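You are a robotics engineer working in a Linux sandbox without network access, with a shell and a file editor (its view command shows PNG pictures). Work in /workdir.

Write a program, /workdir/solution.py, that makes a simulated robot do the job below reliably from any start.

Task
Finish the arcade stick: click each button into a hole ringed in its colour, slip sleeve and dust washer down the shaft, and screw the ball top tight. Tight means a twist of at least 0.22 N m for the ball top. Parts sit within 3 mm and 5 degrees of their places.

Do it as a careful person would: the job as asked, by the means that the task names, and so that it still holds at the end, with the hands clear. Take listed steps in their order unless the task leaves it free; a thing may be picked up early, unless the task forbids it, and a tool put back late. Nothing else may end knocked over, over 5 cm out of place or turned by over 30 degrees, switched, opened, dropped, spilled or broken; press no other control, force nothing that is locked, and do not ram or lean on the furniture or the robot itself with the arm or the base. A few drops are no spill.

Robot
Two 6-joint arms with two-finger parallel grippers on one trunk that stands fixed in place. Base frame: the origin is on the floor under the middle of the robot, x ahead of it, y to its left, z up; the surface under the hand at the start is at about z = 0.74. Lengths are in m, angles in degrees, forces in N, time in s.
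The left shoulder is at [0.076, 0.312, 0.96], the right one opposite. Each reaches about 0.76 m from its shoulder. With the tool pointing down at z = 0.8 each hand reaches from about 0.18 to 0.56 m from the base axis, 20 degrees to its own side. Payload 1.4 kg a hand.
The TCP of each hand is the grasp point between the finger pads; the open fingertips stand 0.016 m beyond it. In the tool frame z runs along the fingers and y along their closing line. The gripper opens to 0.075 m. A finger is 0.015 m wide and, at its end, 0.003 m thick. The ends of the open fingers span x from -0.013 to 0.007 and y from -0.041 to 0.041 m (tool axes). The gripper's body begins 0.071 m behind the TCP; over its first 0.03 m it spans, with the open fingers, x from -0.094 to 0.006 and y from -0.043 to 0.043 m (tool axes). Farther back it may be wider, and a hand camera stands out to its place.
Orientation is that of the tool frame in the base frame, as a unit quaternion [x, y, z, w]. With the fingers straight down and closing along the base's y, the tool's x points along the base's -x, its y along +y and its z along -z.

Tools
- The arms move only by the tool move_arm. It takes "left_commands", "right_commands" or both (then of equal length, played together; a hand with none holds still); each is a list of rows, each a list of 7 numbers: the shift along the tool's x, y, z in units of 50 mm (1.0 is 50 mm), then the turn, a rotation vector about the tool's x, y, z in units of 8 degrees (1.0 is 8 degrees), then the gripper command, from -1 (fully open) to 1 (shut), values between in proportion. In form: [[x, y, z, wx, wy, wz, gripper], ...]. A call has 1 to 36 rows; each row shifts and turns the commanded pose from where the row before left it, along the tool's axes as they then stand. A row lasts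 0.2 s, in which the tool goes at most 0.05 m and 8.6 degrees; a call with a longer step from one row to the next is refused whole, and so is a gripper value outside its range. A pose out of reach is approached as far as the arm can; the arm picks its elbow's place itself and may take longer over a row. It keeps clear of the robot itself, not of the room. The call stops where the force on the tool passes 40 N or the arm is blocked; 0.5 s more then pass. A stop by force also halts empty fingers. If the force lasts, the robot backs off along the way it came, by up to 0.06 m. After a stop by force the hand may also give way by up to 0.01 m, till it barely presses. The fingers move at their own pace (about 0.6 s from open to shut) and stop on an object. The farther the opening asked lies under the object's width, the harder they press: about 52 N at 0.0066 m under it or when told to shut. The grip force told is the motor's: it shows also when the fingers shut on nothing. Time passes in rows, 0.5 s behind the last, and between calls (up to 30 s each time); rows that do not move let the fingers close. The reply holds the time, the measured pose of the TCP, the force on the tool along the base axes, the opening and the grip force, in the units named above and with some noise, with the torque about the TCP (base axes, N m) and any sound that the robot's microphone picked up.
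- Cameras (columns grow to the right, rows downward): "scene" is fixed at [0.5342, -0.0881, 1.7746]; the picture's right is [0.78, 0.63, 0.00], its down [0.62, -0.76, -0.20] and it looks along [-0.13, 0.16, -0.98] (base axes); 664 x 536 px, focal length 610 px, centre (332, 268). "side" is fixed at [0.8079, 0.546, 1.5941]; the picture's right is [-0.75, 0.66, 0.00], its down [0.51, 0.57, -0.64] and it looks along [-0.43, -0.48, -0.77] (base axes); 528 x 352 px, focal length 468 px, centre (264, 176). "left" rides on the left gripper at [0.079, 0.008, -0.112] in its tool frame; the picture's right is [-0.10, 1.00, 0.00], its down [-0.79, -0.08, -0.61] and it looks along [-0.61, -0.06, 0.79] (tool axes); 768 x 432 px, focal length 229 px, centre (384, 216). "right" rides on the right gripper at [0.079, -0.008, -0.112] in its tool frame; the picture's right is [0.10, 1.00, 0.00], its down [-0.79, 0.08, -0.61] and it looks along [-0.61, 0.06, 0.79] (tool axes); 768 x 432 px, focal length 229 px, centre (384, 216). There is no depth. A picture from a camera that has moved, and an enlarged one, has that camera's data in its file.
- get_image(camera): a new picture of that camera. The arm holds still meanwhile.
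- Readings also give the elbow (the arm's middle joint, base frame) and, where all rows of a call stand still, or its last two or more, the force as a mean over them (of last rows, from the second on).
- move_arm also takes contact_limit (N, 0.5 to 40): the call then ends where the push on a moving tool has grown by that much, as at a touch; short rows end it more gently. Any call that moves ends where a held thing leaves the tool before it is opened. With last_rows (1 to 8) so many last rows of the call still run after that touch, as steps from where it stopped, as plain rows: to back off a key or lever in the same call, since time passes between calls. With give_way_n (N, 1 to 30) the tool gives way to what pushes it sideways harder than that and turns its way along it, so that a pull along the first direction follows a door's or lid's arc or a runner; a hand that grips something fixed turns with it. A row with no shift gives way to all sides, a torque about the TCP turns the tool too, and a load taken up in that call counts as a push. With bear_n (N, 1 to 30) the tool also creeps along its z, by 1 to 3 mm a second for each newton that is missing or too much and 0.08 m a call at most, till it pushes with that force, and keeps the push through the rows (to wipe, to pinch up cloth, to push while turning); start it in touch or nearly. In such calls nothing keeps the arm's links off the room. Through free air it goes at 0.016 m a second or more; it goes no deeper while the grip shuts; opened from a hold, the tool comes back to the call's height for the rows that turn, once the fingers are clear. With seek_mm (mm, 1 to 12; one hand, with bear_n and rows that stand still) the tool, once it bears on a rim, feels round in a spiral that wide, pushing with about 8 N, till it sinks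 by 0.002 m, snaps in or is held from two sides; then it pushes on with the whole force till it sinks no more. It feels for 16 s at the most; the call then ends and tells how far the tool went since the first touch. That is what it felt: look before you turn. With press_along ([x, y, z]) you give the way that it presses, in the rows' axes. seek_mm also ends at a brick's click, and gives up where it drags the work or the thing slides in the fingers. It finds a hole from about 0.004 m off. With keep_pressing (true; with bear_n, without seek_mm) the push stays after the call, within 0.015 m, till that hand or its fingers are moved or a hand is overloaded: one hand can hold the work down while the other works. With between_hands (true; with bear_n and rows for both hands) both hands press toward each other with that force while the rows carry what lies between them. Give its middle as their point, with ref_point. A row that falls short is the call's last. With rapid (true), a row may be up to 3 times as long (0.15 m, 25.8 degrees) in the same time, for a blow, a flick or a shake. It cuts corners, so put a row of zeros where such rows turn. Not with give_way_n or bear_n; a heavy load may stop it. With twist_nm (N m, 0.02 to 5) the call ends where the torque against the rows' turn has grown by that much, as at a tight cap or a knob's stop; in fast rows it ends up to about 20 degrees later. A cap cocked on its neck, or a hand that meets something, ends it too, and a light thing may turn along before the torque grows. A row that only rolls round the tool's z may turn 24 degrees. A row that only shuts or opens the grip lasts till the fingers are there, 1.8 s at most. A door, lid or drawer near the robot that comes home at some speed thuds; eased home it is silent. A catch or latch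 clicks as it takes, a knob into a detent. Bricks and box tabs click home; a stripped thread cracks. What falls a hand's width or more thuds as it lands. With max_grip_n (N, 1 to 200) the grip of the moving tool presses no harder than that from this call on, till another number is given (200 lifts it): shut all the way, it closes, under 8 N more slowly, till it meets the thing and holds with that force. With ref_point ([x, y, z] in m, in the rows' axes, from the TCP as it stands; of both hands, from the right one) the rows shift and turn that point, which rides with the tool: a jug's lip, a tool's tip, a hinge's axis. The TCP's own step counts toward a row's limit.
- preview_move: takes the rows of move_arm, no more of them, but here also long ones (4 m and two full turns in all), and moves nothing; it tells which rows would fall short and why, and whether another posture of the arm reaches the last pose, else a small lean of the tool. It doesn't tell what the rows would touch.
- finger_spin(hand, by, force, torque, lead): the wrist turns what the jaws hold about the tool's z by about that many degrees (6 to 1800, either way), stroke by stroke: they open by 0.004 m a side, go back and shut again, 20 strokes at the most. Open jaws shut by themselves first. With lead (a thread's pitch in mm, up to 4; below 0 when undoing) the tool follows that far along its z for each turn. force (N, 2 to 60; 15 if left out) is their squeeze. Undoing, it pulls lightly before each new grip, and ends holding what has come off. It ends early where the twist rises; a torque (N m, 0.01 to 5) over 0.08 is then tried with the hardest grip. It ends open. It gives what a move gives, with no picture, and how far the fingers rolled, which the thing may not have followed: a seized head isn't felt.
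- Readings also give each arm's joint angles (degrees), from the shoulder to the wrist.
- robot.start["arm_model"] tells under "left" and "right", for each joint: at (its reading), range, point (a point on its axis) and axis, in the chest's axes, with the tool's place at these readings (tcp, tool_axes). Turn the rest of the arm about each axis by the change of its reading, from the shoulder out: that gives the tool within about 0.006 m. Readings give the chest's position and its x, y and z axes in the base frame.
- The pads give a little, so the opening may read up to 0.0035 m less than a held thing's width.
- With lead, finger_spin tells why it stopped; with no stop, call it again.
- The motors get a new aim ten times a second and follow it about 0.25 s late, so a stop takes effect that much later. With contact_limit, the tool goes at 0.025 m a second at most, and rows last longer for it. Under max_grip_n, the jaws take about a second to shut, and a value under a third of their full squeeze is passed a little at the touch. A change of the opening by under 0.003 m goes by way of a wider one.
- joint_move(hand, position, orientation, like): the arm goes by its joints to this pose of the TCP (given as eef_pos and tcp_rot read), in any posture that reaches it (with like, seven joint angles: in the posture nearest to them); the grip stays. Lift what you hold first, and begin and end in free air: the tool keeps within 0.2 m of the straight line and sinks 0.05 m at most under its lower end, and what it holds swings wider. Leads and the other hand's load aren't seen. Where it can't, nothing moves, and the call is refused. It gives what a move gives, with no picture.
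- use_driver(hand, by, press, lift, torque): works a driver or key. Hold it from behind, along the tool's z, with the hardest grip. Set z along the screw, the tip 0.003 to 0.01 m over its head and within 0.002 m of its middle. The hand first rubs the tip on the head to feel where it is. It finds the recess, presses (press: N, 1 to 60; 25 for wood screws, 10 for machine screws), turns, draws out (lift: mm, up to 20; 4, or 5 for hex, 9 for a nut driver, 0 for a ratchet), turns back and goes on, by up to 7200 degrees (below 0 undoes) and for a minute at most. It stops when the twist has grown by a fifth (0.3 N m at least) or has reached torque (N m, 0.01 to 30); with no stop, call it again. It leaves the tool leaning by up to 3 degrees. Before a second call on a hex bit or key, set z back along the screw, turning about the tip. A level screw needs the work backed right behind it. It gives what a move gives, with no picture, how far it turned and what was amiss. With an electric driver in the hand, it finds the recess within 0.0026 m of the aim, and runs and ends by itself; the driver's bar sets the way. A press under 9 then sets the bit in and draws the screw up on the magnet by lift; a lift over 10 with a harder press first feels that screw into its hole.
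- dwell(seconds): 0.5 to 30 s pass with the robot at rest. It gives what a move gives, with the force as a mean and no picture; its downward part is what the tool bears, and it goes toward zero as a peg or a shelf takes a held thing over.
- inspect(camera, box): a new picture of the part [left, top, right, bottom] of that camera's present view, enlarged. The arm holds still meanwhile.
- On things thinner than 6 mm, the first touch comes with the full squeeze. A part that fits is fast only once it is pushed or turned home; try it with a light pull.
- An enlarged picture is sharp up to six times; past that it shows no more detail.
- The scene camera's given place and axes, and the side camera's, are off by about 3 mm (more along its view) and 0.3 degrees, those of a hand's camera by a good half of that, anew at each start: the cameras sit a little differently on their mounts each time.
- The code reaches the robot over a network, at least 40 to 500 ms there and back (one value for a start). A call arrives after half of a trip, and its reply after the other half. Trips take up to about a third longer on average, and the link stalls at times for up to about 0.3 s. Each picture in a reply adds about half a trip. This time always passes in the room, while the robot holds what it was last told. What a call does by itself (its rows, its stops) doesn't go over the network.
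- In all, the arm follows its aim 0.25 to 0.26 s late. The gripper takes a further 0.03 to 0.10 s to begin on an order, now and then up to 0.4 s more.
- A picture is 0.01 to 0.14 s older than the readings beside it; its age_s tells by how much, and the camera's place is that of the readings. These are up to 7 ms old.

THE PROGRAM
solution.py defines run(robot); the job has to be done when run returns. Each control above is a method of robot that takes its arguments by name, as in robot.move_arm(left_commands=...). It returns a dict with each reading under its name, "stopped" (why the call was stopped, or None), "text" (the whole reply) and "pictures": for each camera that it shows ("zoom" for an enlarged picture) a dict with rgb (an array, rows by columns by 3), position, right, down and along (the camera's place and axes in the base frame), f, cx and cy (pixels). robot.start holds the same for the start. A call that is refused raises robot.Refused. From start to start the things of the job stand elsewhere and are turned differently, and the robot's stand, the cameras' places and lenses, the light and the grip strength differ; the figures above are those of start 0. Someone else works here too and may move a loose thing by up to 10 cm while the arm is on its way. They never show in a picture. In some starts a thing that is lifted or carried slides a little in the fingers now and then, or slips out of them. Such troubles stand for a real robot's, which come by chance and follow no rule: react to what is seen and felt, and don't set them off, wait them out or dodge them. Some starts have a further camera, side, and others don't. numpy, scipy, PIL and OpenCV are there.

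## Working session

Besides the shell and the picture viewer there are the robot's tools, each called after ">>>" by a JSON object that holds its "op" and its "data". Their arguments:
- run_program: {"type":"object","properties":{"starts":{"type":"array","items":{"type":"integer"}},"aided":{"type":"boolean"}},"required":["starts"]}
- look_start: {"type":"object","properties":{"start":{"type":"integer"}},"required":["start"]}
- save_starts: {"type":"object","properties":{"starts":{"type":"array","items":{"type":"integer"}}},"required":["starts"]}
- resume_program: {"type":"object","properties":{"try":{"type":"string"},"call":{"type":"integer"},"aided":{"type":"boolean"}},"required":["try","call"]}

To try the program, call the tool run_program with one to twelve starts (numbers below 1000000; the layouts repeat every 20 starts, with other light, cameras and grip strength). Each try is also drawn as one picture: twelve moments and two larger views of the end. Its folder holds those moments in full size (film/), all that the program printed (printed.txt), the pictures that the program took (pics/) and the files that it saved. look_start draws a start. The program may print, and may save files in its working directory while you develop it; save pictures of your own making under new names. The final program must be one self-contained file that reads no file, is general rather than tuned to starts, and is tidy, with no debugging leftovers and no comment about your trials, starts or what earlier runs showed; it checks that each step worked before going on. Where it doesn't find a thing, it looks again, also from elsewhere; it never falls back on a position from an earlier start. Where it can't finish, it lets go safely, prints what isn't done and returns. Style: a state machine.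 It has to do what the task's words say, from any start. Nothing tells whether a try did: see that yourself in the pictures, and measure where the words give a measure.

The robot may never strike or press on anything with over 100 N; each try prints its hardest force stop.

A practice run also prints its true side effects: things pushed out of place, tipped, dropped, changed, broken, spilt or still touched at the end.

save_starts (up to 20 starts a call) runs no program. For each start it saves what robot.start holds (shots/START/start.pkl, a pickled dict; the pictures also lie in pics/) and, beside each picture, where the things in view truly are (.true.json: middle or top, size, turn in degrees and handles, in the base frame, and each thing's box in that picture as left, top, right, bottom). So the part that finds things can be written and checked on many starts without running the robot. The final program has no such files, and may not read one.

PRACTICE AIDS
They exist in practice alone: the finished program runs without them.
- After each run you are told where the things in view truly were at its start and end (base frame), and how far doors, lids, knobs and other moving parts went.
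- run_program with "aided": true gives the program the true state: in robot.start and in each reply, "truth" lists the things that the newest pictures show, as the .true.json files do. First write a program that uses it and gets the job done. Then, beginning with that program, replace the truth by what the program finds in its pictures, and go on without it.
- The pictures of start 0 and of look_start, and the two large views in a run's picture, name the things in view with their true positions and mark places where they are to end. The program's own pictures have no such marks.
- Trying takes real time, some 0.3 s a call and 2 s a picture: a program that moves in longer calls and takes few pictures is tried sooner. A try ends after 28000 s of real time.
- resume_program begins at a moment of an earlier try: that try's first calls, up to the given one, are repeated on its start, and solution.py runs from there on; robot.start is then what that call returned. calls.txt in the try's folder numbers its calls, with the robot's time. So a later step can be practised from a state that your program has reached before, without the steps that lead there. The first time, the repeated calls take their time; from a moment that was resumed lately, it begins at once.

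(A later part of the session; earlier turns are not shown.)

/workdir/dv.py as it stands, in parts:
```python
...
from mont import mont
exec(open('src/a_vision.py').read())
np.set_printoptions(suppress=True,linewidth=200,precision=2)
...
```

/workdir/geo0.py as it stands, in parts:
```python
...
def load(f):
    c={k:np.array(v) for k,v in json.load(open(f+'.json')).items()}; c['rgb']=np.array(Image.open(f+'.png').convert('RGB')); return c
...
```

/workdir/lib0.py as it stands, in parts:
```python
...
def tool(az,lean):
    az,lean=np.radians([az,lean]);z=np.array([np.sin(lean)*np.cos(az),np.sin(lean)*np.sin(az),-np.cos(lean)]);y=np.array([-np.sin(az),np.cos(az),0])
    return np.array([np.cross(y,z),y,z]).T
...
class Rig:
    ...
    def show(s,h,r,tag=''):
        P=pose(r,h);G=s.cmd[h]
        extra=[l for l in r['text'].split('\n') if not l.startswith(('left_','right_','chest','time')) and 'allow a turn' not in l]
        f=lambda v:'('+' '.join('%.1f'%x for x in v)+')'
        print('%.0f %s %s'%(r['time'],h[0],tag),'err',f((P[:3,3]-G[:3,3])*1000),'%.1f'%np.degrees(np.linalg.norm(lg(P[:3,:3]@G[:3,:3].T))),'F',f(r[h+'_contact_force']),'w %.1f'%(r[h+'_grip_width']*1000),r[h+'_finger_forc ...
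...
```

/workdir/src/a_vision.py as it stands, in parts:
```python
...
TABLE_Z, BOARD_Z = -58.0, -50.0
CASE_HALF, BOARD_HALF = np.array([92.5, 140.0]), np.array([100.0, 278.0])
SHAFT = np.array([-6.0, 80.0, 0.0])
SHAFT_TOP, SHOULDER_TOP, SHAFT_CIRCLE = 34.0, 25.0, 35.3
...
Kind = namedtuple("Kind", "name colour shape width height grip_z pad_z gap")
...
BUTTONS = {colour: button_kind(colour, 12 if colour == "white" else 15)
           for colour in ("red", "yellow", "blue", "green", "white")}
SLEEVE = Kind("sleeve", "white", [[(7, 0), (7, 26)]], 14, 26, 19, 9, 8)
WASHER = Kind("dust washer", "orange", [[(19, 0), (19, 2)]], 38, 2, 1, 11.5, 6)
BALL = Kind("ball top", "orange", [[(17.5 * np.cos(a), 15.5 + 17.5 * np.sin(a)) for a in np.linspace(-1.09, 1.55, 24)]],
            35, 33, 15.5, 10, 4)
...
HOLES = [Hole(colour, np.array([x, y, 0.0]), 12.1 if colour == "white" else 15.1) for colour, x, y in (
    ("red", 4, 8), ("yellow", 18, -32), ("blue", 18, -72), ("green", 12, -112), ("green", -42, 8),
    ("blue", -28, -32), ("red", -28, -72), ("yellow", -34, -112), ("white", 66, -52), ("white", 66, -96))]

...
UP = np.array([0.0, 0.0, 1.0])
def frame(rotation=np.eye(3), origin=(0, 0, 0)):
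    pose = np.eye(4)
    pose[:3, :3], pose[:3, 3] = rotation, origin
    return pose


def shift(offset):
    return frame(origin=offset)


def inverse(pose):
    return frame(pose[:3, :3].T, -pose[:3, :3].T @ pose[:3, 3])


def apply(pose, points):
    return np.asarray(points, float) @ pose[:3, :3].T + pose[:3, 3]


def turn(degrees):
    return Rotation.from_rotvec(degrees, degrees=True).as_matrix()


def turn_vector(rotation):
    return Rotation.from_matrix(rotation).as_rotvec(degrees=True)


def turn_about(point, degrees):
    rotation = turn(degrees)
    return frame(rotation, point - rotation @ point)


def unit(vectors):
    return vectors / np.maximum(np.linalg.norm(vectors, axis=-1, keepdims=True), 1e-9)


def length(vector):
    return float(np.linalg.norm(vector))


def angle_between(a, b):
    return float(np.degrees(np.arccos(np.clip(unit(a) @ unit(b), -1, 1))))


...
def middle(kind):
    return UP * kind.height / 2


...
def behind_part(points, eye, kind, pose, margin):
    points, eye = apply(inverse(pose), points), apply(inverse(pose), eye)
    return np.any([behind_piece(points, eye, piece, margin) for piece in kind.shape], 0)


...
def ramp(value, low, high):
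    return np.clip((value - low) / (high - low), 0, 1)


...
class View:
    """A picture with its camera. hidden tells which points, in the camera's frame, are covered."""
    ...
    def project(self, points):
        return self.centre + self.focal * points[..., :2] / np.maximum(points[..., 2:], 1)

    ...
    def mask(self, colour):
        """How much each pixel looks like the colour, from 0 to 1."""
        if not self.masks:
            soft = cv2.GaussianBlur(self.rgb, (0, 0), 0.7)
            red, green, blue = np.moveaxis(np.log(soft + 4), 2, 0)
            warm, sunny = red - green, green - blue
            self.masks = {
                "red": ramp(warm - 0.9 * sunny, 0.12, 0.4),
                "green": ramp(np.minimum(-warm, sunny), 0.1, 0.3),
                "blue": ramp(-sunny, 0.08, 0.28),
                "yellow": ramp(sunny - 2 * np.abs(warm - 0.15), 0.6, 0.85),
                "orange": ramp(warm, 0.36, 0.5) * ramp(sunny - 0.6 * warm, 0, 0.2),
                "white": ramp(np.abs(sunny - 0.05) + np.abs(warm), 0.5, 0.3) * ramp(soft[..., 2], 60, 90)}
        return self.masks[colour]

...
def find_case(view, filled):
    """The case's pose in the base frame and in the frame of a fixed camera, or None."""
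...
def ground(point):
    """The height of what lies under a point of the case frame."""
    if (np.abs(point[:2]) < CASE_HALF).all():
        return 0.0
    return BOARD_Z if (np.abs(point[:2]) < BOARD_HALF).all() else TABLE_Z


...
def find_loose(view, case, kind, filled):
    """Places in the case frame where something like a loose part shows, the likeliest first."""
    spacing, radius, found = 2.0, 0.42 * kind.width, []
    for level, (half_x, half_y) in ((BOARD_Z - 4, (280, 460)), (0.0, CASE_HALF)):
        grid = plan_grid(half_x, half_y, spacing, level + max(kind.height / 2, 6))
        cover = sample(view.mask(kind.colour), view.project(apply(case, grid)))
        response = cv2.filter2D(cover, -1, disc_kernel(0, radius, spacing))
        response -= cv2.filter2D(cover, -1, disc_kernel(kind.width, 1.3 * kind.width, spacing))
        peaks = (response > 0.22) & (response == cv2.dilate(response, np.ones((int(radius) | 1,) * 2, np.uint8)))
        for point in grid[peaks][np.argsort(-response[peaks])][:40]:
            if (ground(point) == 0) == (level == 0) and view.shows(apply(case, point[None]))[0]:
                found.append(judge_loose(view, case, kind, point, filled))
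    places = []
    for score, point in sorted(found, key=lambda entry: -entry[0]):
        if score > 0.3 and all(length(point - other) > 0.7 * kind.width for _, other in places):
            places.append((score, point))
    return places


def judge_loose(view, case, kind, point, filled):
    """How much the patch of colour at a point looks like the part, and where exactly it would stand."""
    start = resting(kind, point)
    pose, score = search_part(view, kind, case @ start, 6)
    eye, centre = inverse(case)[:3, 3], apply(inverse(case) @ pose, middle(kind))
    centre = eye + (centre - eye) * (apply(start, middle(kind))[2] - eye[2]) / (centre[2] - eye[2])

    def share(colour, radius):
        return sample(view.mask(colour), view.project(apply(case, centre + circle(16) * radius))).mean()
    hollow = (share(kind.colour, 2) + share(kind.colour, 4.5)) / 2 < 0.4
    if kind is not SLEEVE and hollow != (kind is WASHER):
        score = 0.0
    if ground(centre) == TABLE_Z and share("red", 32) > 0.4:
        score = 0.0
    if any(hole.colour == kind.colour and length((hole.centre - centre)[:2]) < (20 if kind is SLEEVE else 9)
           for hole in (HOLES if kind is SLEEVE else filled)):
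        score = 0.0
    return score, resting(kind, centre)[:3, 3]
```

```bash
cd /workdir; python - <<'E'
s=open('src/a_vision.py').read()
s=s.replace("SHAFT = np.array([-6.0, 80.0, 0.0])","SHAFT = np.array([-6.0, 84.0, 0.0])")
s=s.replace('''    ("red", 4, 8), ("yellow", 18, -32), ("blue", 18, -72), ("green", 12, -112), ("green", -42, 8),
    ("blue", -28, -32), ("red", -28, -72), ("yellow", -34, -112), ("white", 66, -52), ("white", 66, -96))]''','''    ("red", 4, 12), ("yellow", 18, -28), ("blue", 18, -68), ("green", 12, -108), ("green", -42, 12),
    ("blue", -28, -28), ("red", -28, -68), ("yellow", -34, -108), ("white", 66, -48), ("white", 66, -92))]''')
s=s.replace('SLEEVE = Kind("sleeve", "white"','SLEEVE = Kind("sleeve", "grey"')
s=s.replace('''0.5, 0.3) * ramp(soft[..., 2], 60, 90)}''','''0.5, 0.3) * ramp(soft[..., 2], 60, 90),
                "grey": ramp(np.abs(sunny - 0.05) + np.abs(warm), 0.5, 0.3) * ramp(soft[..., 2], 45, 75)}''')
s=s.replace('''    if any(hole.colour == kind.colour and length((hole.centre - centre)[:2]) < (20 if kind is SLEEVE else 9)
           for hole in (HOLES if kind is SLEEVE else filled)):
        score = 0.0
''','''    if any(length((hole.centre - centre)[:2]) < 12 for hole in filled):
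        score = 0.0
''')
s=s.replace('''    places = []
    for score, point in sorted(found, key=lambda entry: -entry[0]):
        if score > 0.3 and all(length(point - other) > 0.7 * kind.width for _, other in places):
            places.append((score, point))
    return places
''','''    return [(score, point) for score, point in found if score > 0.3]
''').replace("something like a loose part shows, the likeliest first.","something like a loose part shows, each with a score.")
open('src/a_vision.py','w').write(s)
E
cat > src/b_hand.py <<'E'


# ---------------------------------------------------------------------------------- hands

TIP = np.array([7.0, 0.0, 16.0])
PARKS = {"left": (np.array([260.0, 480.0, 980.0]), 40), "right": (np.array([260.0, -480.0, 980.0]), -40)}
LEAST_BEND = 48


class Trouble(Exception):
    """Something that the job can't go on from."""


def tool_rotation(heading, lean):
    """Fingers down with a level closing line, their tips leaning toward the heading."""
    return turn(UP * heading) @ turn([0, -lean, 0]) @ np.diag([-1.0, 1.0, -1.0])


def placed(rotation, tool_point, target):
    """The pose of that rotation which brings a point of the tool to the target."""
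    return frame(rotation, target - rotation @ tool_point)


def finger_thickness(z):
    return np.interp(z, (-50, -10, 16), (24, 7.5, 3))


def gripper_points(opening):
    """Points on the skin of the fingers, the gripper's body and its camera, in the tool's frame."""
    points = [(x, y, -71) for x in (6, -44, -94) for y in (-43, 0, 43)]
    points += [(79 + x, y, -100) for x in (-15, 15) for y in (-22, 22)]
    for z in np.linspace(16, -56, 13):
        flank, thick = -4 - 0.78 * (16 - z), finger_thickness(z)
        points += [(x, side * (opening / 2 + y), z) for side in (-1, 1)
                   for x, y in ((7, 0), (7, thick), (flank / 2, thick / 2 + 2), (flank, 3))]
    return np.array(points, float)


class Hand:
    """One arm with its gripper and camera. Its poses are in the case frame.

    read is what the motors tell, aim what they were told, and fix leads from read to the true tool.
    """

    def __init__(self, robot, side):
        self.robot, self.side = robot, side
        self.base = np.eye(4)
        self.fix = np.eye(4)
        self.take(robot.start)
        self.aim = self.read.copy()
        self.order = self.opening
        self.mount = inverse(self.read) @ View(robot.start["pictures"][side]).pose
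        self.eye = self.mount.copy()
        self.calibrated = self.located = self.parked = False

        model = robot.start["arm_model"][side]
        chest = frame(np.array(robot.start["chest axes"]).T, 1000 * np.array(robot.start["chest position"]))
        root, shoulder, _, elbow, wrist = apply(chest, 1000 * np.array(model["point"][:5]))
        self.root = np.append(root[:2], shoulder[2])
        self.shoulder_offset = length(shoulder - self.root)
        self.links = length(elbow - shoulder), length(wrist - elbow)
        self.wrist = apply(inverse(self.read), wrist)

    @property
    def pose(self):
        return self.base @ self.read @ self.fix

    @property
    def camera(self):
        return self.pose @ self.eye

    def take(self, reply):
        rotation = Rotation.from_quat(reply[self.side + "_tcp_rot"]).as_matrix()
        self.read = frame(rotation, 1000 * np.array(reply[self.side + "_eef_pos"]))
        self.opening = 1000 * reply[self.side + "_grip_width"]
        self.force = np.array(reply[self.side + "_contact_force"])
        self.torque = np.array(reply[self.side + "_torque"])
        self.reply = reply

    def heading(self, point):
        """The direction in which the arm stretches out to a point."""
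        x, y, _ = point - apply(self.base, self.root)
        return np.degrees(np.arctan2(y, x))

    def bend(self, pose):
        """The elbow's bend at a tool pose. A nearly straight arm can't hold still."""
        x, y, z = apply(pose, self.wrist) - apply(self.base, self.root)
        upper, lower = self.links
        cosine = ((np.hypot(x, y) - self.shoulder_offset) ** 2 + z * z - upper ** 2 - lower ** 2) / (2 * upper * lower)
        return np.degrees(np.arccos(np.clip(cosine, -1, 1)))

    def rows_to(self, aim, pace, pivot=(0, 0, 0)):
        """Rows that carry a point of the tool straight to where it is at the new aim."""
        start, way = self.aim, apply(aim, pivot) - apply(self.aim, pivot)
        swing = turn_vector(aim[:3, :3] @ start[:3, :3].T)
        count = int(max(length(way) / pace, length(swing) / 8)) + 1
        rows = []
        for share in np.arange(1, count + 1) / count:
            pose = placed(turn(swing * share) @ start[:3, :3], pivot, apply(start, pivot) + way * share)
            step, self.aim = inverse(self.aim) @ pose, pose
            rows += self.still_rows(1)
            rows[-1][:6] = (*(step[:3, 3] / 50).tolist(), *(turn_vector(step[:3, :3]) / 8).tolist())
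        return rows

    def still_rows(self, count, opening=None):
        if opening is not None:
            self.order = opening
        return [[0.0] * 6 + [float(np.clip(1 - self.order / 37.5, -1, 1))] for _ in range(count)]

    def play(self, rows, **options):
        """Runs rows and tells whether all were carried out. If not, the aim is taken from the readings."""
        self.parked, self.heard = False, ""
        for first in range(0, len(rows), 36):
            self.take(self.robot.move_arm(**{self.side + "_commands": rows[first:first + 36]}, **options))
            self.heard += " ".join(line for line in self.reply["text"].splitlines() if line.startswith("heard"))
            if self.reply["stopped"] or "out of reach" in self.reply["text"]:
                self.aim = self.read.copy()
                return False
        return True

    def aim_for(self, pose):
        return inverse(self.base) @ pose @ inverse(self.fix)

    def lag(self):
        """How far the tool is from its aim, in the case's axes."""
        return self.base[:3, :3] @ (self.read - self.aim)[:3, 3]

    def go(self, *poses, opening=None, pace=35):
        self.still_rows(0, opening)
        return self.play([row for pose in poses for row in self.rows_to(self.aim_for(pose), pace)])

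    def push_rows(self, offset, pace=10):
        return self.rows_to(shift(self.base[:3, :3].T @ offset) @ self.aim, pace)

    def push(self, offset, pace=10):
        return self.play(self.push_rows(offset, pace))

    def nudge(self, goal, tool_point, gain=0.9):
        """Adds what is missing to the goal to the aim, which overcomes the joints' friction step by step."""
        to_base = self.base[:3, :3].T
        swing = turn_vector(goal[:3, :3] @ self.pose[:3, :3].T)
        miss = apply(goal, tool_point) - apply(self.pose, tool_point)
        pivot = apply(self.fix, tool_point)
        aim = turn_about(apply(self.aim, pivot), to_base @ swing * gain * (length(swing) > 0.8)) @ self.aim
        return self.play(self.rows_to(shift(to_base @ miss * gain) @ aim, 6, pivot))

    def grip(self, opening):
        self.play(self.still_rows(1, opening))

    def picture(self, point=None, radius=None):
        """The camera's picture, or an enlarged one of what lies within a radius of a point of the tool's frame."""
        if point is None:
            view = View(self.robot.get_image(camera=self.side)["pictures"][self.side])
            self.wide = view.focal, view.centre, view.size
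        else:
            view = zoomed(self.robot, self.side, *self.wide, apply(inverse(self.eye), point), radius)
        self.read = view.pose @ inverse(self.mount)
        view.hidden = self.covers(self.opening)
        return view

    def covers(self, opening):
        """A test of which points of the camera's frame lie behind the fingers or the gripper's body."""
        eye = self.eye.copy()

        def hidden(points):
            sight = points @ eye[:3, :3].T
            share = (TIP[0] - eye[0, 3]) / np.minimum(sight[:, 0], -1e-6)
            _, y, z = (eye[:3, 3] + sight * share[:, None]).T
            out = np.abs(y) - opening / 2
            finger = (z < TIP[2] + 1.5) & (out > -0.4 - 0.1 * np.maximum(8 - z, 0)) & (out < finger_thickness(z) + 1.5)
            return (share < 1) & (finger | (z < -60))
        return hidden

    def calibrate(self):
        """Measures where the camera sits against the fingertips, which have to be over a bright ground."""
        self.picture()
        to_camera, sightings = inverse(self.mount), []
        for opening in (75, 20):
            self.grip(opening)
            view = self.picture(TIP, 45)
            for side in (-1, 1):
                tip = TIP + (0, side * (self.opening / 2 + 1.7), 0)
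                sightings.append((view, tip, find_fingertip(view, apply(to_camera, tip))))
        if any(pixel is None for _, _, pixel in sightings):
            return False
        result = least_squares(lambda offset: np.concatenate(
            [view.project(apply(to_camera, tip + offset)) - pixel for view, tip, pixel in sightings]), np.zeros(3))
        self.calibrated = np.abs(result.fun).max() < 1.8 and length(result.x) < 9
        if self.calibrated:
            self.eye = shift(-result.x) @ self.mount
        return self.calibrated


def zoomed(robot, camera, focal, centre, size, point, radius):
    """An enlarged picture of what lies within a radius of a point of the camera's frame."""
    half = size * np.clip(radius * focal / point[2] / size[1], 1 / 12, 1 / 2)
    pixel = np.clip(centre + focal * point[:2] / point[2], half, size - half)
    box = [int(round(value)) for value in (*(pixel - half), *(pixel + half))]
    return View(robot.inspect(camera=camera, box=box)["pictures"]["zoom"])


def find_fingertip(view, expected):
    """The pixel of the end of the dark finger that rises into the picture near an expected point."""
    scale = view.focal / expected[2]
    corner = np.maximum(view.project(expected) - 9 * scale, 0).astype(int)
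    (left, top), (right, bottom) = corner, (corner + 18 * scale).astype(int)
    patch = cv2.GaussianBlur(view.rgb[top:bottom, left:right, 0], (0, 0), 1)
    patch = np.clip(cv2.resize(patch, None, fx=4, fy=4, interpolation=cv2.INTER_CUBIC), 0, 255).astype(np.uint8)
    _, dark = cv2.threshold(patch, 0, 1, cv2.THRESH_BINARY_INV + cv2.THRESH_OTSU)
    count, labels = cv2.connectedComponents(dark)
    along_bottom = np.bincount(labels[-1], minlength=count)[1:]
    if not along_bottom.any():
        return None
    rows, columns = np.nonzero(labels == along_bottom.argmax() + 1)
    end = rows < rows.min() + 4 * 1.2 * scale
    return corner + np.array([columns[end].mean() + 0.5, rows.min()]) / 4 if rows.min() > 0 else None
E
cat > src/c_job.py <<'E'


# ---------------------------------------------------------------------------------- the job

@dataclass(eq=False)
class Part:
    """A loose part and its pose in the case frame."""
    kind: Kind
    pose: np.ndarray

    @property
    def centre(self):
        return apply(self.pose, middle(self.kind))

    @property
    def grip_point(self):
        return apply(self.pose, UP * self.kind.grip_z)


# Where a part goes: it is lined up at the height gate, within tolerance, and let go at the height release.
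Seat = namedtuple("Seat", "kind point gate release tolerance hole")
BUTTON_SEATS = [Seat(BUTTONS[hole.colour], hole.centre, 2.5, -11, 0.9, hole) for hole in HOLES]
SHAFT_SEATS = [Seat(SLEEVE, SHAFT, SHAFT_TOP + 2.5, 15, 0.7, None),
               Seat(WASHER, SHAFT, SLEEVE.height + 2.5, 8, 0.45, None),
               Seat(BALL, SHAFT, SHAFT_TOP + 2.5, SHAFT_TOP - 3, 0.6, None)]
SAFE_HEIGHT = SHAFT_TOP + 14
STROKE = 100


def pad_point(kind):
    return np.array([1.0, 0.0, kind.pad_z])


def box_distance(points, centre, half):
    out = np.abs(points - centre) - half
    return np.linalg.norm(np.maximum(out, 0), axis=1) + np.minimum(out.max(1), 0)


def post_distance(points, foot, radius, height):
    flat = np.column_stack([np.linalg.norm((points - foot)[:, :2], axis=1), points[:, 2] - foot[2]])
    return box_distance(flat, 0, np.array([radius, height]))


class Job:
    """The state machine. Each state is a method that returns the next state."""

    def __init__(self, robot):
        self.robot = robot
        self.hands = [Hand(robot, side) for side in ("left", "right")]
        self.todo = BUTTON_SEATS + SHAFT_SEATS
        self.filled = []
        self.loose = []
        self.case = None
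        self.hand = self.part = self.seat = self.held = None
        self.lean = self.swing = 0.0
        self.tries = 0

    # ------------------------------------------------------------------ seeing

    def look(self, slack_mm=3.0, slack_deg=1.0):
        """Takes a picture with the working hand and corrects its pose by the rings, where they show."""
        hand = self.hand
        view = hand.picture()
        fingers = view.hidden
        if self.held is not None:
            kind, pose = self.seat.kind, inverse(hand.eye) @ self.held
            view.hidden = lambda points: fingers(points) | behind_part(points, np.zeros(3), kind, pose, 1.5)
        fit = fit_panel(view, inverse(hand.camera), self.filled, inverse(hand.eye)[:3, 3], slack_mm, slack_deg)
        view.hidden = fingers
        hand.located = fit is not None
        if fit:
            hand.fix = inverse(hand.eye @ fit.pose @ hand.base @ hand.read)
        return view

    def see_part(self, view, slack_mm):
        """Corrects the pose of the part that is to be picked up from a picture of the working hand."""
        camera = self.hand.camera
        fit = fit_part(view, self.part.kind, inverse(camera) @ self.part.pose, slack_mm, 2)
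        if fit:
            self.part.pose = camera @ fit.pose
        return fit is not None

    def see_part_closely(self, slack_mm):
        view = self.hand.picture(apply(inverse(self.hand.pose), self.part.centre), 26)
        return self.see_part(view, slack_mm)

    def see_held(self, slack_mm=3.0, slack_deg=3.0):
        """Measures how the part sits in the fingers."""
        hand, kind = self.hand, self.seat.kind
        view = hand.picture(apply(self.held, middle(kind)), 24)
        fit = fit_part(view, kind, inverse(hand.eye) @ self.held, slack_mm, 0.01 if kind is BALL else slack_deg)
        if fit:
            self.held = hand.eye @ fit.pose
        return fit is not None

    # ------------------------------------------------------------------ moving

    def park(self, hand):
        if not hand.parked:
            point, heading = PARKS[hand.side]
            goal = hand.base @ frame(tool_rotation(heading, 15), point)
            rise = shift(UP * max(goal[2, 3] - 60 - hand.pose[2, 3], 0)) @ hand.pose
            hand.parked = hand.go(rise, goal)

    def travel(self, goal, opening=None):
        """Goes up, across and down, so that the fingers and their load pass over the shaft."""
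        hand = self.hand
        below = 20 if self.held is None else length(self.held[:3, 3]) + 3
        near_shaft = max(hand.pose[1, 3], goal[1, 3]) > 0
        height = (SAFE_HEIGHT if near_shaft else 22) + below
        above = [shift(UP * max(height - pose[2, 3], 0)) @ pose for pose in (hand.pose, goal)]
        arrived = hand.go(*above, goal, opening=opening, pace=35 if self.held is None else 25)
        return arrived and length(hand.lag()) < 9

    def prepare(self, hand):
        """Makes a hand the working one: the other is parked, its camera measured and its pose found."""
        for other in self.hands:
            if other is not hand:
                self.park(other)
        self.hand, sign = hand, 1 if hand.side == "left" else -1
        for x, y, z in ((300, 410, 880), (250, 450, 860), (340, 380, 910)):
            if not hand.calibrated:
                hand.go(hand.base @ frame(tool_rotation(15 * sign, 5), (x, y * sign, z)))
                hand.calibrate()
        if not hand.calibrated:
            raise Trouble(f"the {hand.side} fingertips can't be made out")
        if hand.parked or not hand.located and hand.pose[2, 3] > 55:
            for x, y, z in ((-50, 110, 110), (-70, 70, 140), (-20, 150, 130)):
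                point = np.array([x, y * sign - 40, z], float)
                self.travel(frame(tool_rotation(hand.heading(point), 20), point))
                self.look(8, 3)
                if hand.located:
                    return True
            return False
        return True

    def clearance(self, pose, opening, part):
        """How far the gripper stays from the case, the shaft and the other loose parts."""
        points = apply(pose, gripper_points(opening))
        distances = [box_distance(points, UP * -30, np.append(CASE_HALF, 30)), post_distance(points, SHAFT, 7, SHAFT_TOP)]
        distances += [post_distance(points, hole.centre, hole.radius, 8) for hole in self.filled]
        distances += [post_distance(points, other.centre, other.kind.width / 2, other.kind.height / 2 + 2)
                      for other in self.loose if other is not part]
        return min(distance.min() for distance in distances)

    def grasp_pose(self, hand, part, lean, swing):
        rotation = tool_rotation(hand.heading(part.centre) + swing, lean)
        return placed(rotation, pad_point(part.kind), part.grip_point)

    def least_lean(self, hand, part, seat):
        """The least lean of the fingers with which the arm reaches both the part and its seat."""
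        places = [(part.grip_point + UP * 30, 0), (seat.point + UP * (seat.gate + seat.kind.grip_z + 12), 0)]
        if seat.kind is BALL:
            places += [(seat.point + UP * 45, swing) for swing in (-STROKE / 2, STROKE / 2)]
        for lean in range(10, 47):
            if all(hand.bend(placed(tool_rotation(hand.heading(point) + swing, lean), pad_point(seat.kind), point))
                   >= LEAST_BEND - max(lean - 30, 0) for point, swing in places):
                return lean
        return 90

    def best_swing(self):
        """The turn of the hand about the upright that leaves the most room round the part."""
        hand, part = self.hand, self.part

        def cost(swing):
            pose = self.grasp_pose(hand, part, self.lean, swing)
            room = self.clearance(pose, part.kind.width + 2 * part.kind.gap, part)
            return max(6 - room, 0) + abs(swing) / 40 + max(LEAST_BEND - hand.bend(shift(UP * 30) @ pose), 0)
        return min(range(-90, 91, 10), key=cost)

    def seat_pose(self, height, offset=(0, 0, 0)):
        """The tool's pose that has the held part upright over its seat, with its foot at a height."""
        rotation = tool_rotation(self.hand.heading(self.seat.point), self.lean)
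        axis = rotation @ self.held[:3, 2]
        rotation = turn(unit(np.cross(axis, UP)) * angle_between(axis, UP)) @ rotation
        return placed(rotation, self.held[:3, 3], self.seat.point + offset + UP * height)

    def foot(self):
        """Where the held part's foot is, from its seat."""
        return (self.hand.pose @ self.held)[:3, 3] - self.seat.point

    # ------------------------------------------------------------------ states

    def survey(self):
        for hand in self.hands:
            self.park(hand)
        view = View(self.robot.get_image(camera="scene")["pictures"]["scene"])
        found = find_case(view, self.filled)
        if not found:
            raise Trouble("the case isn't in sight")
        self.case, seen = found
        for hand in self.hands:
            hand.base = inverse(self.case)
        views = [zoomed(self.robot, "scene", view.focal, view.centre, view.size, apply(seen, (0, y, BOARD_Z)), 170)
                 for y in (-225, 0, 225)]
        self.loose = []
        kinds = [*BUTTONS.values(), WASHER, BALL, SLEEVE]
        for kind in kinds:
            wanted = sum(seat.kind is kind for seat in self.todo)
            sightings = [entry for tile in views for entry in find_loose(tile, seen, kind, self.filled)]
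            for score, point in sorted(sightings, key=lambda entry: -entry[0]):
                part = Part(kind, shift(point))
                if kind is SLEEVE and ground(point) == 0:
                    continue
                if wanted and all(length(part.centre - other.centre) > 0.6 * other.kind.width for other in self.loose):
                    self.loose.append(part)
                    wanted -= 1
        return self.plan

    def plan(self):
        if not self.todo:
            return self.finish
        seats = [seat for seat in self.todo if seat.hole] or self.todo[:1]
        options = [(self.least_lean(hand, part, seat), hand, part, seat) for seat in seats
                   for part in self.loose if part.kind is seat.kind for hand in self.hands]
        if not options:
            raise Trouble("a part is missing")

        def strain(lean):
            return max(lean - 15, 0) ** 2

        def cost(option):
            lean, hand, part, seat = option
            rest = [other[0] for other in options
                    if other[2].kind is part.kind and other[2] is not part and other[3] is not seat]
            pair = [max(other[0], min((last[0] for last in options if last[2].kind is part.kind
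                                       and last[2] is not other[2] and last[3] is not other[3]), default=0))
                    for other in options if other[2].kind is part.kind]
            regret = strain(max(lean, min(rest, default=0))) - strain(min(pair))
            way = length(part.centre - seat.point)
            crossing = (part.centre[1] > 0) != (hand.side == "left")
            return regret + 100 * (hand is not self.hand) + 60 * crossing + way / 10 + part.centre[0] / 3 + lean
        self.lean, hand, self.part, self.seat = min(options, key=cost)
        if self.lean > 60:
            raise Trouble(f"the {self.seat.kind.name} is out of reach")
        self.tries = 0
        if not self.prepare(hand):
            raise Trouble("the rings can't be made out")
        return self.approach

    def approach(self):
        part, kind = self.part, self.part.kind
        self.swing = self.best_swing()
        hover = shift(UP * (kind.height - kind.grip_z + 30)) @ self.grasp_pose(self.hand, part, self.lean, self.swing)
        if not self.travel(hover, kind.width + 2 * kind.gap):
            raise Trouble("the way is blocked")
        view = self.look()
        if not self.see_part(view, 12):
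            raise Trouble("the part is gone")
        return self.grasp

    def grasp(self):
        hand, part, kind = self.hand, self.part, self.part.kind
        pad = pad_point(kind)

        def goal():
            return self.grasp_pose(hand, part, self.lean, self.swing)
        for height in (kind.height - kind.grip_z + 8, 0)[bool(self.seat.hole):]:
            hand.nudge(shift(UP * height) @ goal(), pad, 1.0)
            for _ in range(5):
                if not self.see_part_closely(4):
                    raise Trouble("the part is gone")
                miss = apply(hand.pose, pad) - part.grip_point - UP * height
                if length(miss[:2]) < 2.0 and abs(miss[2]) < (4 if height else 1.3 if kind is WASHER else 2):
                    break
                hand.nudge(shift(UP * height) @ goal(), pad)
        hand.grip(0)
        self.held = inverse(hand.pose) @ shift(part.pose[:3, 3])
        self.held[1, 3] -= apply(self.held, UP * kind.grip_z)[1]
        if abs(hand.opening - kind.width + 1) > 3:
            raise Trouble("the grip missed")
        self.loose.remove(part)
        return self.carry

    def carry(self):
        if not self.travel(self.seat_pose(SHAFT_TOP + 14 if not self.seat.hole else 16)):
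            raise Trouble("the way is blocked")
        if self.hand.opening < self.seat.kind.width - 5:
            raise Trouble("the part slipped")
        if not self.see_held():
            raise Trouble("the part isn't seen in the fingers")
        return self.line_up

    def line_up(self):
        hand, seat = self.hand, self.seat
        for _ in range(14):
            self.look()
            foot = self.foot()
            if hand.located and length(foot[:2]) < seat.tolerance and abs(foot[2] - seat.gate) < 2.2:
                return self.insert
            height = seat.gate + (8 if length(foot[:2]) > 3 else 0.4 * max(foot[2] - seat.gate - 8, 0))
            hand.nudge(self.seat_pose(height), self.held[:3, 3])
        raise Trouble("the hand doesn't settle")

    def insert(self):
        hand, seat = self.hand, self.seat
        for step in range(12):
            before = self.foot()[2]
            if before < seat.release + 2.5:
                return {BALL.name: self.screw}.get(seat.kind.name, self.press if seat.hole else self.let_down)
            if hand.lag()[2] > 7.5:
                break
            hand.nudge(self.seat_pose(max(before - (7 if step == 0 else 10), seat.release)), self.held[:3, 3], 1.0)
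            self.look()
        self.tries += 1
        if seat.kind is BALL:
            return self.screw
        if self.tries > 5:
            raise Trouble("the part doesn't go in")
        hand.go(self.seat_pose(seat.gate + 10), pace=8)
        self.see_held()
        return self.line_up

    def let_down(self):
        hand = self.hand
        hand.grip(self.seat.kind.width + 9)
        self.held = None
        hand.push(UP * 35, 15)
        self.look()
        hand.picture(apply(inverse(hand.pose), SHAFT + UP * 15), 30)
        self.todo = [seat for seat in self.todo if seat is not self.seat]
        return self.plan

    def press(self):
        hand, seat = self.hand, self.seat
        hand.grip(seat.kind.width + 5)
        self.held = None
        rotation = hand.pose[:3, :3]

        def tip_at(height):
            return placed(rotation, TIP - (1.5, 0, 0), seat.point + UP * height)
        hand.go(tip_at(26), pace=12)
        hand.grip(0)
        self.look()
        hand.nudge(tip_at(12), TIP, 1.0)
        for depth in (20, 10, 10):
            hand.push(-UP * depth, 4)
            if "snap" in hand.heard:
                break
        hand.go(tip_at(30), pace=15)
        self.filled.append(seat.hole)
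        self.look()
        hand.picture(apply(inverse(hand.pose), seat.point), 26)
        self.todo = [other for other in self.todo if other is not seat]
        return self.plan

    def screw(self):
        raise Trouble("not yet")

    def finish(self):
        for hand in self.hands:
            self.park(hand)


def run(robot):
    job = Job(robot)
    state = job.survey
    try:
        while state:
            state = state()
    except Trouble as trouble:
        print("Not done:", trouble)
E
cat > src/z_dev.py <<'E'


# ======================= DEV HARNESS (not part of the final program) =======================
import pickle as _pk, time as _tm, traceback as _tb, os as _os
np.set_printoptions(suppress=True, linewidth=200, precision=2)
_LOG = []
_N = [0]
def _f(v): return '(' + ' '.join('%.1f' % x for x in v) + ')'
class _Rob:
    def __init__(s, r): s._r = r; s.start = r.start; s.Refused = r.Refused
    def __getattr__(s, name):
        fn = getattr(s._r, name)
        def call(**k):
            _N[0] += 1
            r = fn(**k)
            for p in (r.get('pictures') or {}).values(): p['n'] = _N[0]; p['cam'] = k.get('camera')
            return r
        return call
_vi = View.__init__
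def _vinit(s, p):
    _vi(s, p); s.n = p.get('n'); s.cam = p.get('cam'); s.meta = {k: v for k, v in p.items() if k != 'rgb'}
View.__init__ = _vinit
_JOB = [None]
def _ctx():
    j = _JOB[0]; h = j and j.hand
    return dict(eye=h and h.eye.copy(), opening=h and h.opening, held=j and j.held, pose=h and h.pose, filled=[i for i, x in enumerate(HOLES) if j and any(x is y for y in j.filled)])
_fp = fit_part
def fit_part(view, kind, guess, *a, **k):
    r = _fp(view, kind, guess, *a, **k); c = _ctx()
    _LOG.append(dict(t='part', n=view.n, cam=view.cam, meta=view.meta, kind=kind.name, guess=guess, a=a, k=k, r=r and tuple(r), **c))
    if view.cam in ('left', 'right') and not _QUIET[0]:
        print('    #%s fit %s' % (view.n, kind.name), r and '%.2f tool%s ax%s moved%s' % (r.share, _f(apply(c['eye'] @ r.pose, UP * kind.grip_z)), _f((c['eye'] @ r.pose)[:2, 2] * 57.3), _f(c['eye'][:3, :3] @ (apply(r.pose, middle(kind)) - apply(guess, middle(kind))))))
    return r
_QUIET = [False]
_fpan = fit_panel
def fit_panel(view, guess, filled, pivot, *a, **k):
    r = _fpan(view, guess, filled, pivot, *a, **k); c = _ctx()
    _LOG.append(dict(t='panel', n=view.n, cam=view.cam, meta=view.meta, guess=guess, pivot=pivot, a=a, r=r and tuple(r), **c))
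    j = _JOB[0]; ft = ''
    if r and j.held is not None: ft = ' FOOT' + _f((inverse(r.pose) @ inverse(c['eye']) @ j.held)[:3, 3] - j.seat.point) + _f((inverse(r.pose) @ inverse(c['eye']) @ j.held)[:2, 2] * 57.3)
    print('    #%s pnp' % view.n, r and '%d %.2f jump%s %.1f%s' % (r.count, r.share, _f(apply(inverse(r.pose), pivot) - apply(inverse(guess), pivot)), length(turn_vector(r.pose[:3, :3] @ guess[:3, :3].T)), ft))
    return r
_tk = Hand.take
def _take(s, r):
    _tk(s, r)
    if hasattr(s, 'aim'):
        extra = [l for l in r['text'].split('\n') if not l.startswith(('left_', 'right_', 'chest', 'time')) and 'allow a turn' not in l and l]
        q = r[s.side + '_joint angles']
        print('  #%d %.0fs %s at%s lag%s %.1f F%s Tz %.2f w %.1f elb %.0f' % (_N[0], r['time'], s.side[0], _f(s.pose[:3, 3]), _f(s.lag()), length(turn_vector(s.read[:3, :3] @ s.aim[:3, :3].T)), _f(s.force), s.torque[2], s.opening, q[3]), r['stopped'] or '', extra or '')
Hand.take = _take
_cal = Hand.calibrate
def _calibrate(s):
    r = _cal(s); print('    calib', s.side, r, _f((s.mount - s.eye)[:3, 3])); return r
Hand.calibrate = _calibrate
_KINDS = {k.name: k for k in [*BUTTONS.values(), SLEEVE, WASHER, BALL]}
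_CONST = [*_KINDS.values(), *HOLES, *BUTTON_SEATS, *SHAFT_SEATS]
class _P(_pk.Pickler):
    def persistent_id(s, o):
        if isinstance(o, _Rob): return ('robot',)
        if isinstance(o, tuple):
            for i, c in enumerate(_CONST):
                if o is c: return ('const', i)
        if isinstance(o, type) and o.__name__ in ('Job', 'Hand', 'Part', 'Grasp'): return ('cls', o.__name__)
        if isinstance(o, View): return ('none',)
def _snap(job, name):
    _os.makedirs('snap', exist_ok=True)
    for h in job.hands: h.reply = {k: v for k, v in h.reply.items() if k != 'pictures'}
    with open('snap/%04d.pkl' % _N[0], 'wb') as f: _P(f).dump((job, name))
def _load(path, rob):
    class U(_pk.Unpickler):
        def persistent_load(s, p): return rob if p[0] == 'robot' else _CONST[p[1]] if p[0] == 'const' else globals()[p[1]] if p[0] == 'cls' else None
    return U(open(path, 'rb')).load()
def _wrap(name):
    fn = getattr(Job, name)
    def st(s):
        _JOB[0] = s
        try: _snap(s, name)
        except Exception as e: print('snap failed', e)
        print('== #%d %s' % (_N[0], name), s.seat and s.seat.kind.name, s.hand and s.hand.side, s.seat and _f(s.seat.point[:2]), 'lean', s.lean, 'swing', s.swing, 'tries', s.tries)
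        r = fn(s)
        if name in ('survey', 'search'): print('    case', s.case is not None and _f(s.case[:3, 3]), [(p.kind.name[:5], _f(p.pose[:3, 3]), round(angle_between(p.pose[:3, 2], UP))) for p in s.loose])
        return r
    st.__name__ = name
    setattr(Job, name, st)
import inspect as _ins, re as _re
for _name, _fn in list(vars(Job).items()):
    if callable(_fn) and _name != '__init__' and _fn.__code__.co_firstlineno >= Job.__dict__['survey'].__dict__.get('_l', _FIRST) if False else False: pass
_FIRST = Job.survey.__code__.co_firstlineno
for _name, _fn in list(vars(Job).items()):
    if hasattr(_fn, '__code__') and _fn.__code__.co_firstlineno >= _FIRST and _fn.__code__.co_argcount == 1: _wrap(_name)
_run = run
def run(robot):
    rob = _Rob(robot); t0 = _tm.time()
    try:
        if DEV.get('resume'):
            _N[0] = DEV['resume'][1]
            job, name = _load('/workdir/runs/%s/snap/%04d.pkl' % DEV['resume'], rob); _JOB[0] = job
            state = getattr(job, DEV.get('state', name))
            if 'hook' in DEV: state = DEV['hook'](job) or state
            if hasattr(job, 'work'): job.work(state)
            else:
                while state: state = state()
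        else:
            if 'init' in DEV:
                ini = Job.__init__
                def init(s, r): ini(s, r); DEV['init'](s)
                Job.__init__ = init
            _run(rob)
    except Exception: print(_tb.format_exc())
    finally:
        _pk.dump(_LOG, open('log.pkl', 'wb')); print('END calls', _N[0], 'wall %.0f' % (_tm.time() - t0)); print('\n' * 3000)
DEV = {}
E
python - <<'E'
s=open('/workdir/src/z_dev.py').read()
a=s.index("import inspect as _ins");b=s.index("_FIRST = Job.survey")
open('/workdir/src/z_dev.py','w').write(s[:a]+s[b:])
E
cat > mk.sh <<'E'
#!/bin/bash
# usage: mk.sh [extra dev file] | mk.sh final
cd /workdir
if [ "$1" = final ]; then cat src/a_vision.py src/b_hand.py src/c_job.py > solution.py; else cat src/a_vision.py src/b_hand.py src/c_job.py src/z_dev.py $1 > solution.py; fi
python -c "import solution" && wc -l solution.py
E
chmod +x mk.sh
cat > src/x1.py <<'E'
def _i(job): job.todo = list(SHAFT_SEATS)
DEV['init'] = _i
E
./mk.sh src/x1.py
```

```text
1177 solution.py
```

>>> {"op": "run_program", "data": {"starts": [3]}}

```text
start 3: the program ran to its end; ended at 115 s after 150 calls; force stops 0; side effects: stick ball is still touched; picture: runs/008_start3/film.png
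truly, at the start (base frame, m): arcade stick case middle [0.433, 0.048, 0.79], turned -88.0 degrees; shaft sleeve middle [0.504, 0.256, 0.761], turned 92.0 degrees; dust washer middle [0.49, 0.304, 0.76], turned 92.0 degrees; red arcade button middle [0.437, -0.142, 0.762], turned 92.0 degrees; green arcade button middle [0.36, 0.236, 0.762], turned 92.0 degrees; yellow arcade button middle [0.376, -0.208, 0.762], turned 92.0 degrees; blue arcade button middle [0.422, 0.302, 0.762], turned 92.0 degrees; blue arcade button middle [0.373, -0.144, 0.762], turned 92.0 degrees; red arcade button middle [0.358, 0.3, 0.762], turned 92.0 degrees; green arcade button middle [0.424, 0.238, 0.762], turned 92.0 degrees; yellow arcade button middle [0.44, -0.206, 0.762], turned 92.0 degrees; white arcade button middle [0.499, -0.14, 0.762], turned 92.0 degrees; white arcade button middle [0.502, -0.203, 0.762], turned 92.0 degrees; ball top middle [0.475, 0.225, 0.764], turned 92.0 degrees; red t-shirt middle [0.627, 0.503, 0.809], its own corners (two of the hem, then the upper outer ends) [[0.785, 0.544, 0.798], [0.783, 0.453, 0.8], [0.68, 0.402, 0.809], [0.684, 0.602, 0.808]], the middle of its top edge [0.807, 0.499, 0.785], 28% lying open
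truly, at the end (base frame, m): arcade stick case middle [0.433, 0.048, 0.79], turned -88.0 degrees; shaft sleeve middle [0.424, 0.132, 0.811], turned 63.0 degrees; dust washer middle [0.424, 0.132, 0.799], turned 67.0 degrees; red arcade button middle [0.437, -0.142, 0.762], turned 92.0 degrees; green arcade button middle [0.36, 0.236, 0.762], turned 92.0 degrees; yellow arcade button middle [0.376, -0.208, 0.762], turned 92.0 degrees; blue arcade button middle [0.422, 0.302, 0.762], turned 92.0 degrees; blue arcade button middle [0.373, -0.144, 0.762], turned 92.0 degrees; red arcade button middle [0.358, 0.3, 0.762], turned 92.0 degrees; green arcade button middle [0.424, 0.238, 0.762], turned 92.0 degrees; yellow arcade button middle [0.44, -0.206, 0.762], turned 92.0 degrees; white arcade button middle [0.499, -0.14, 0.762], turned 92.0 degrees; white arcade button middle [0.502, -0.204, 0.762], turned 92.0 degrees; ball top middle [0.424, 0.133, 0.847], turned 8.0 degrees; kit board middle [0.433, 0.048, 0.751], turned -88.0 degrees; red t-shirt middle [0.627, 0.503, 0.809], its own corners (two of the hem, then the upper outer ends) [[0.785, 0.544, 0.798], [0.783, 0.453, 0.8], [0.68, 0.402, 0.809], [0.684, 0.602, 0.808]], the middle of its top edge [0.807, 0.499, 0.785], 28% lying open
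```

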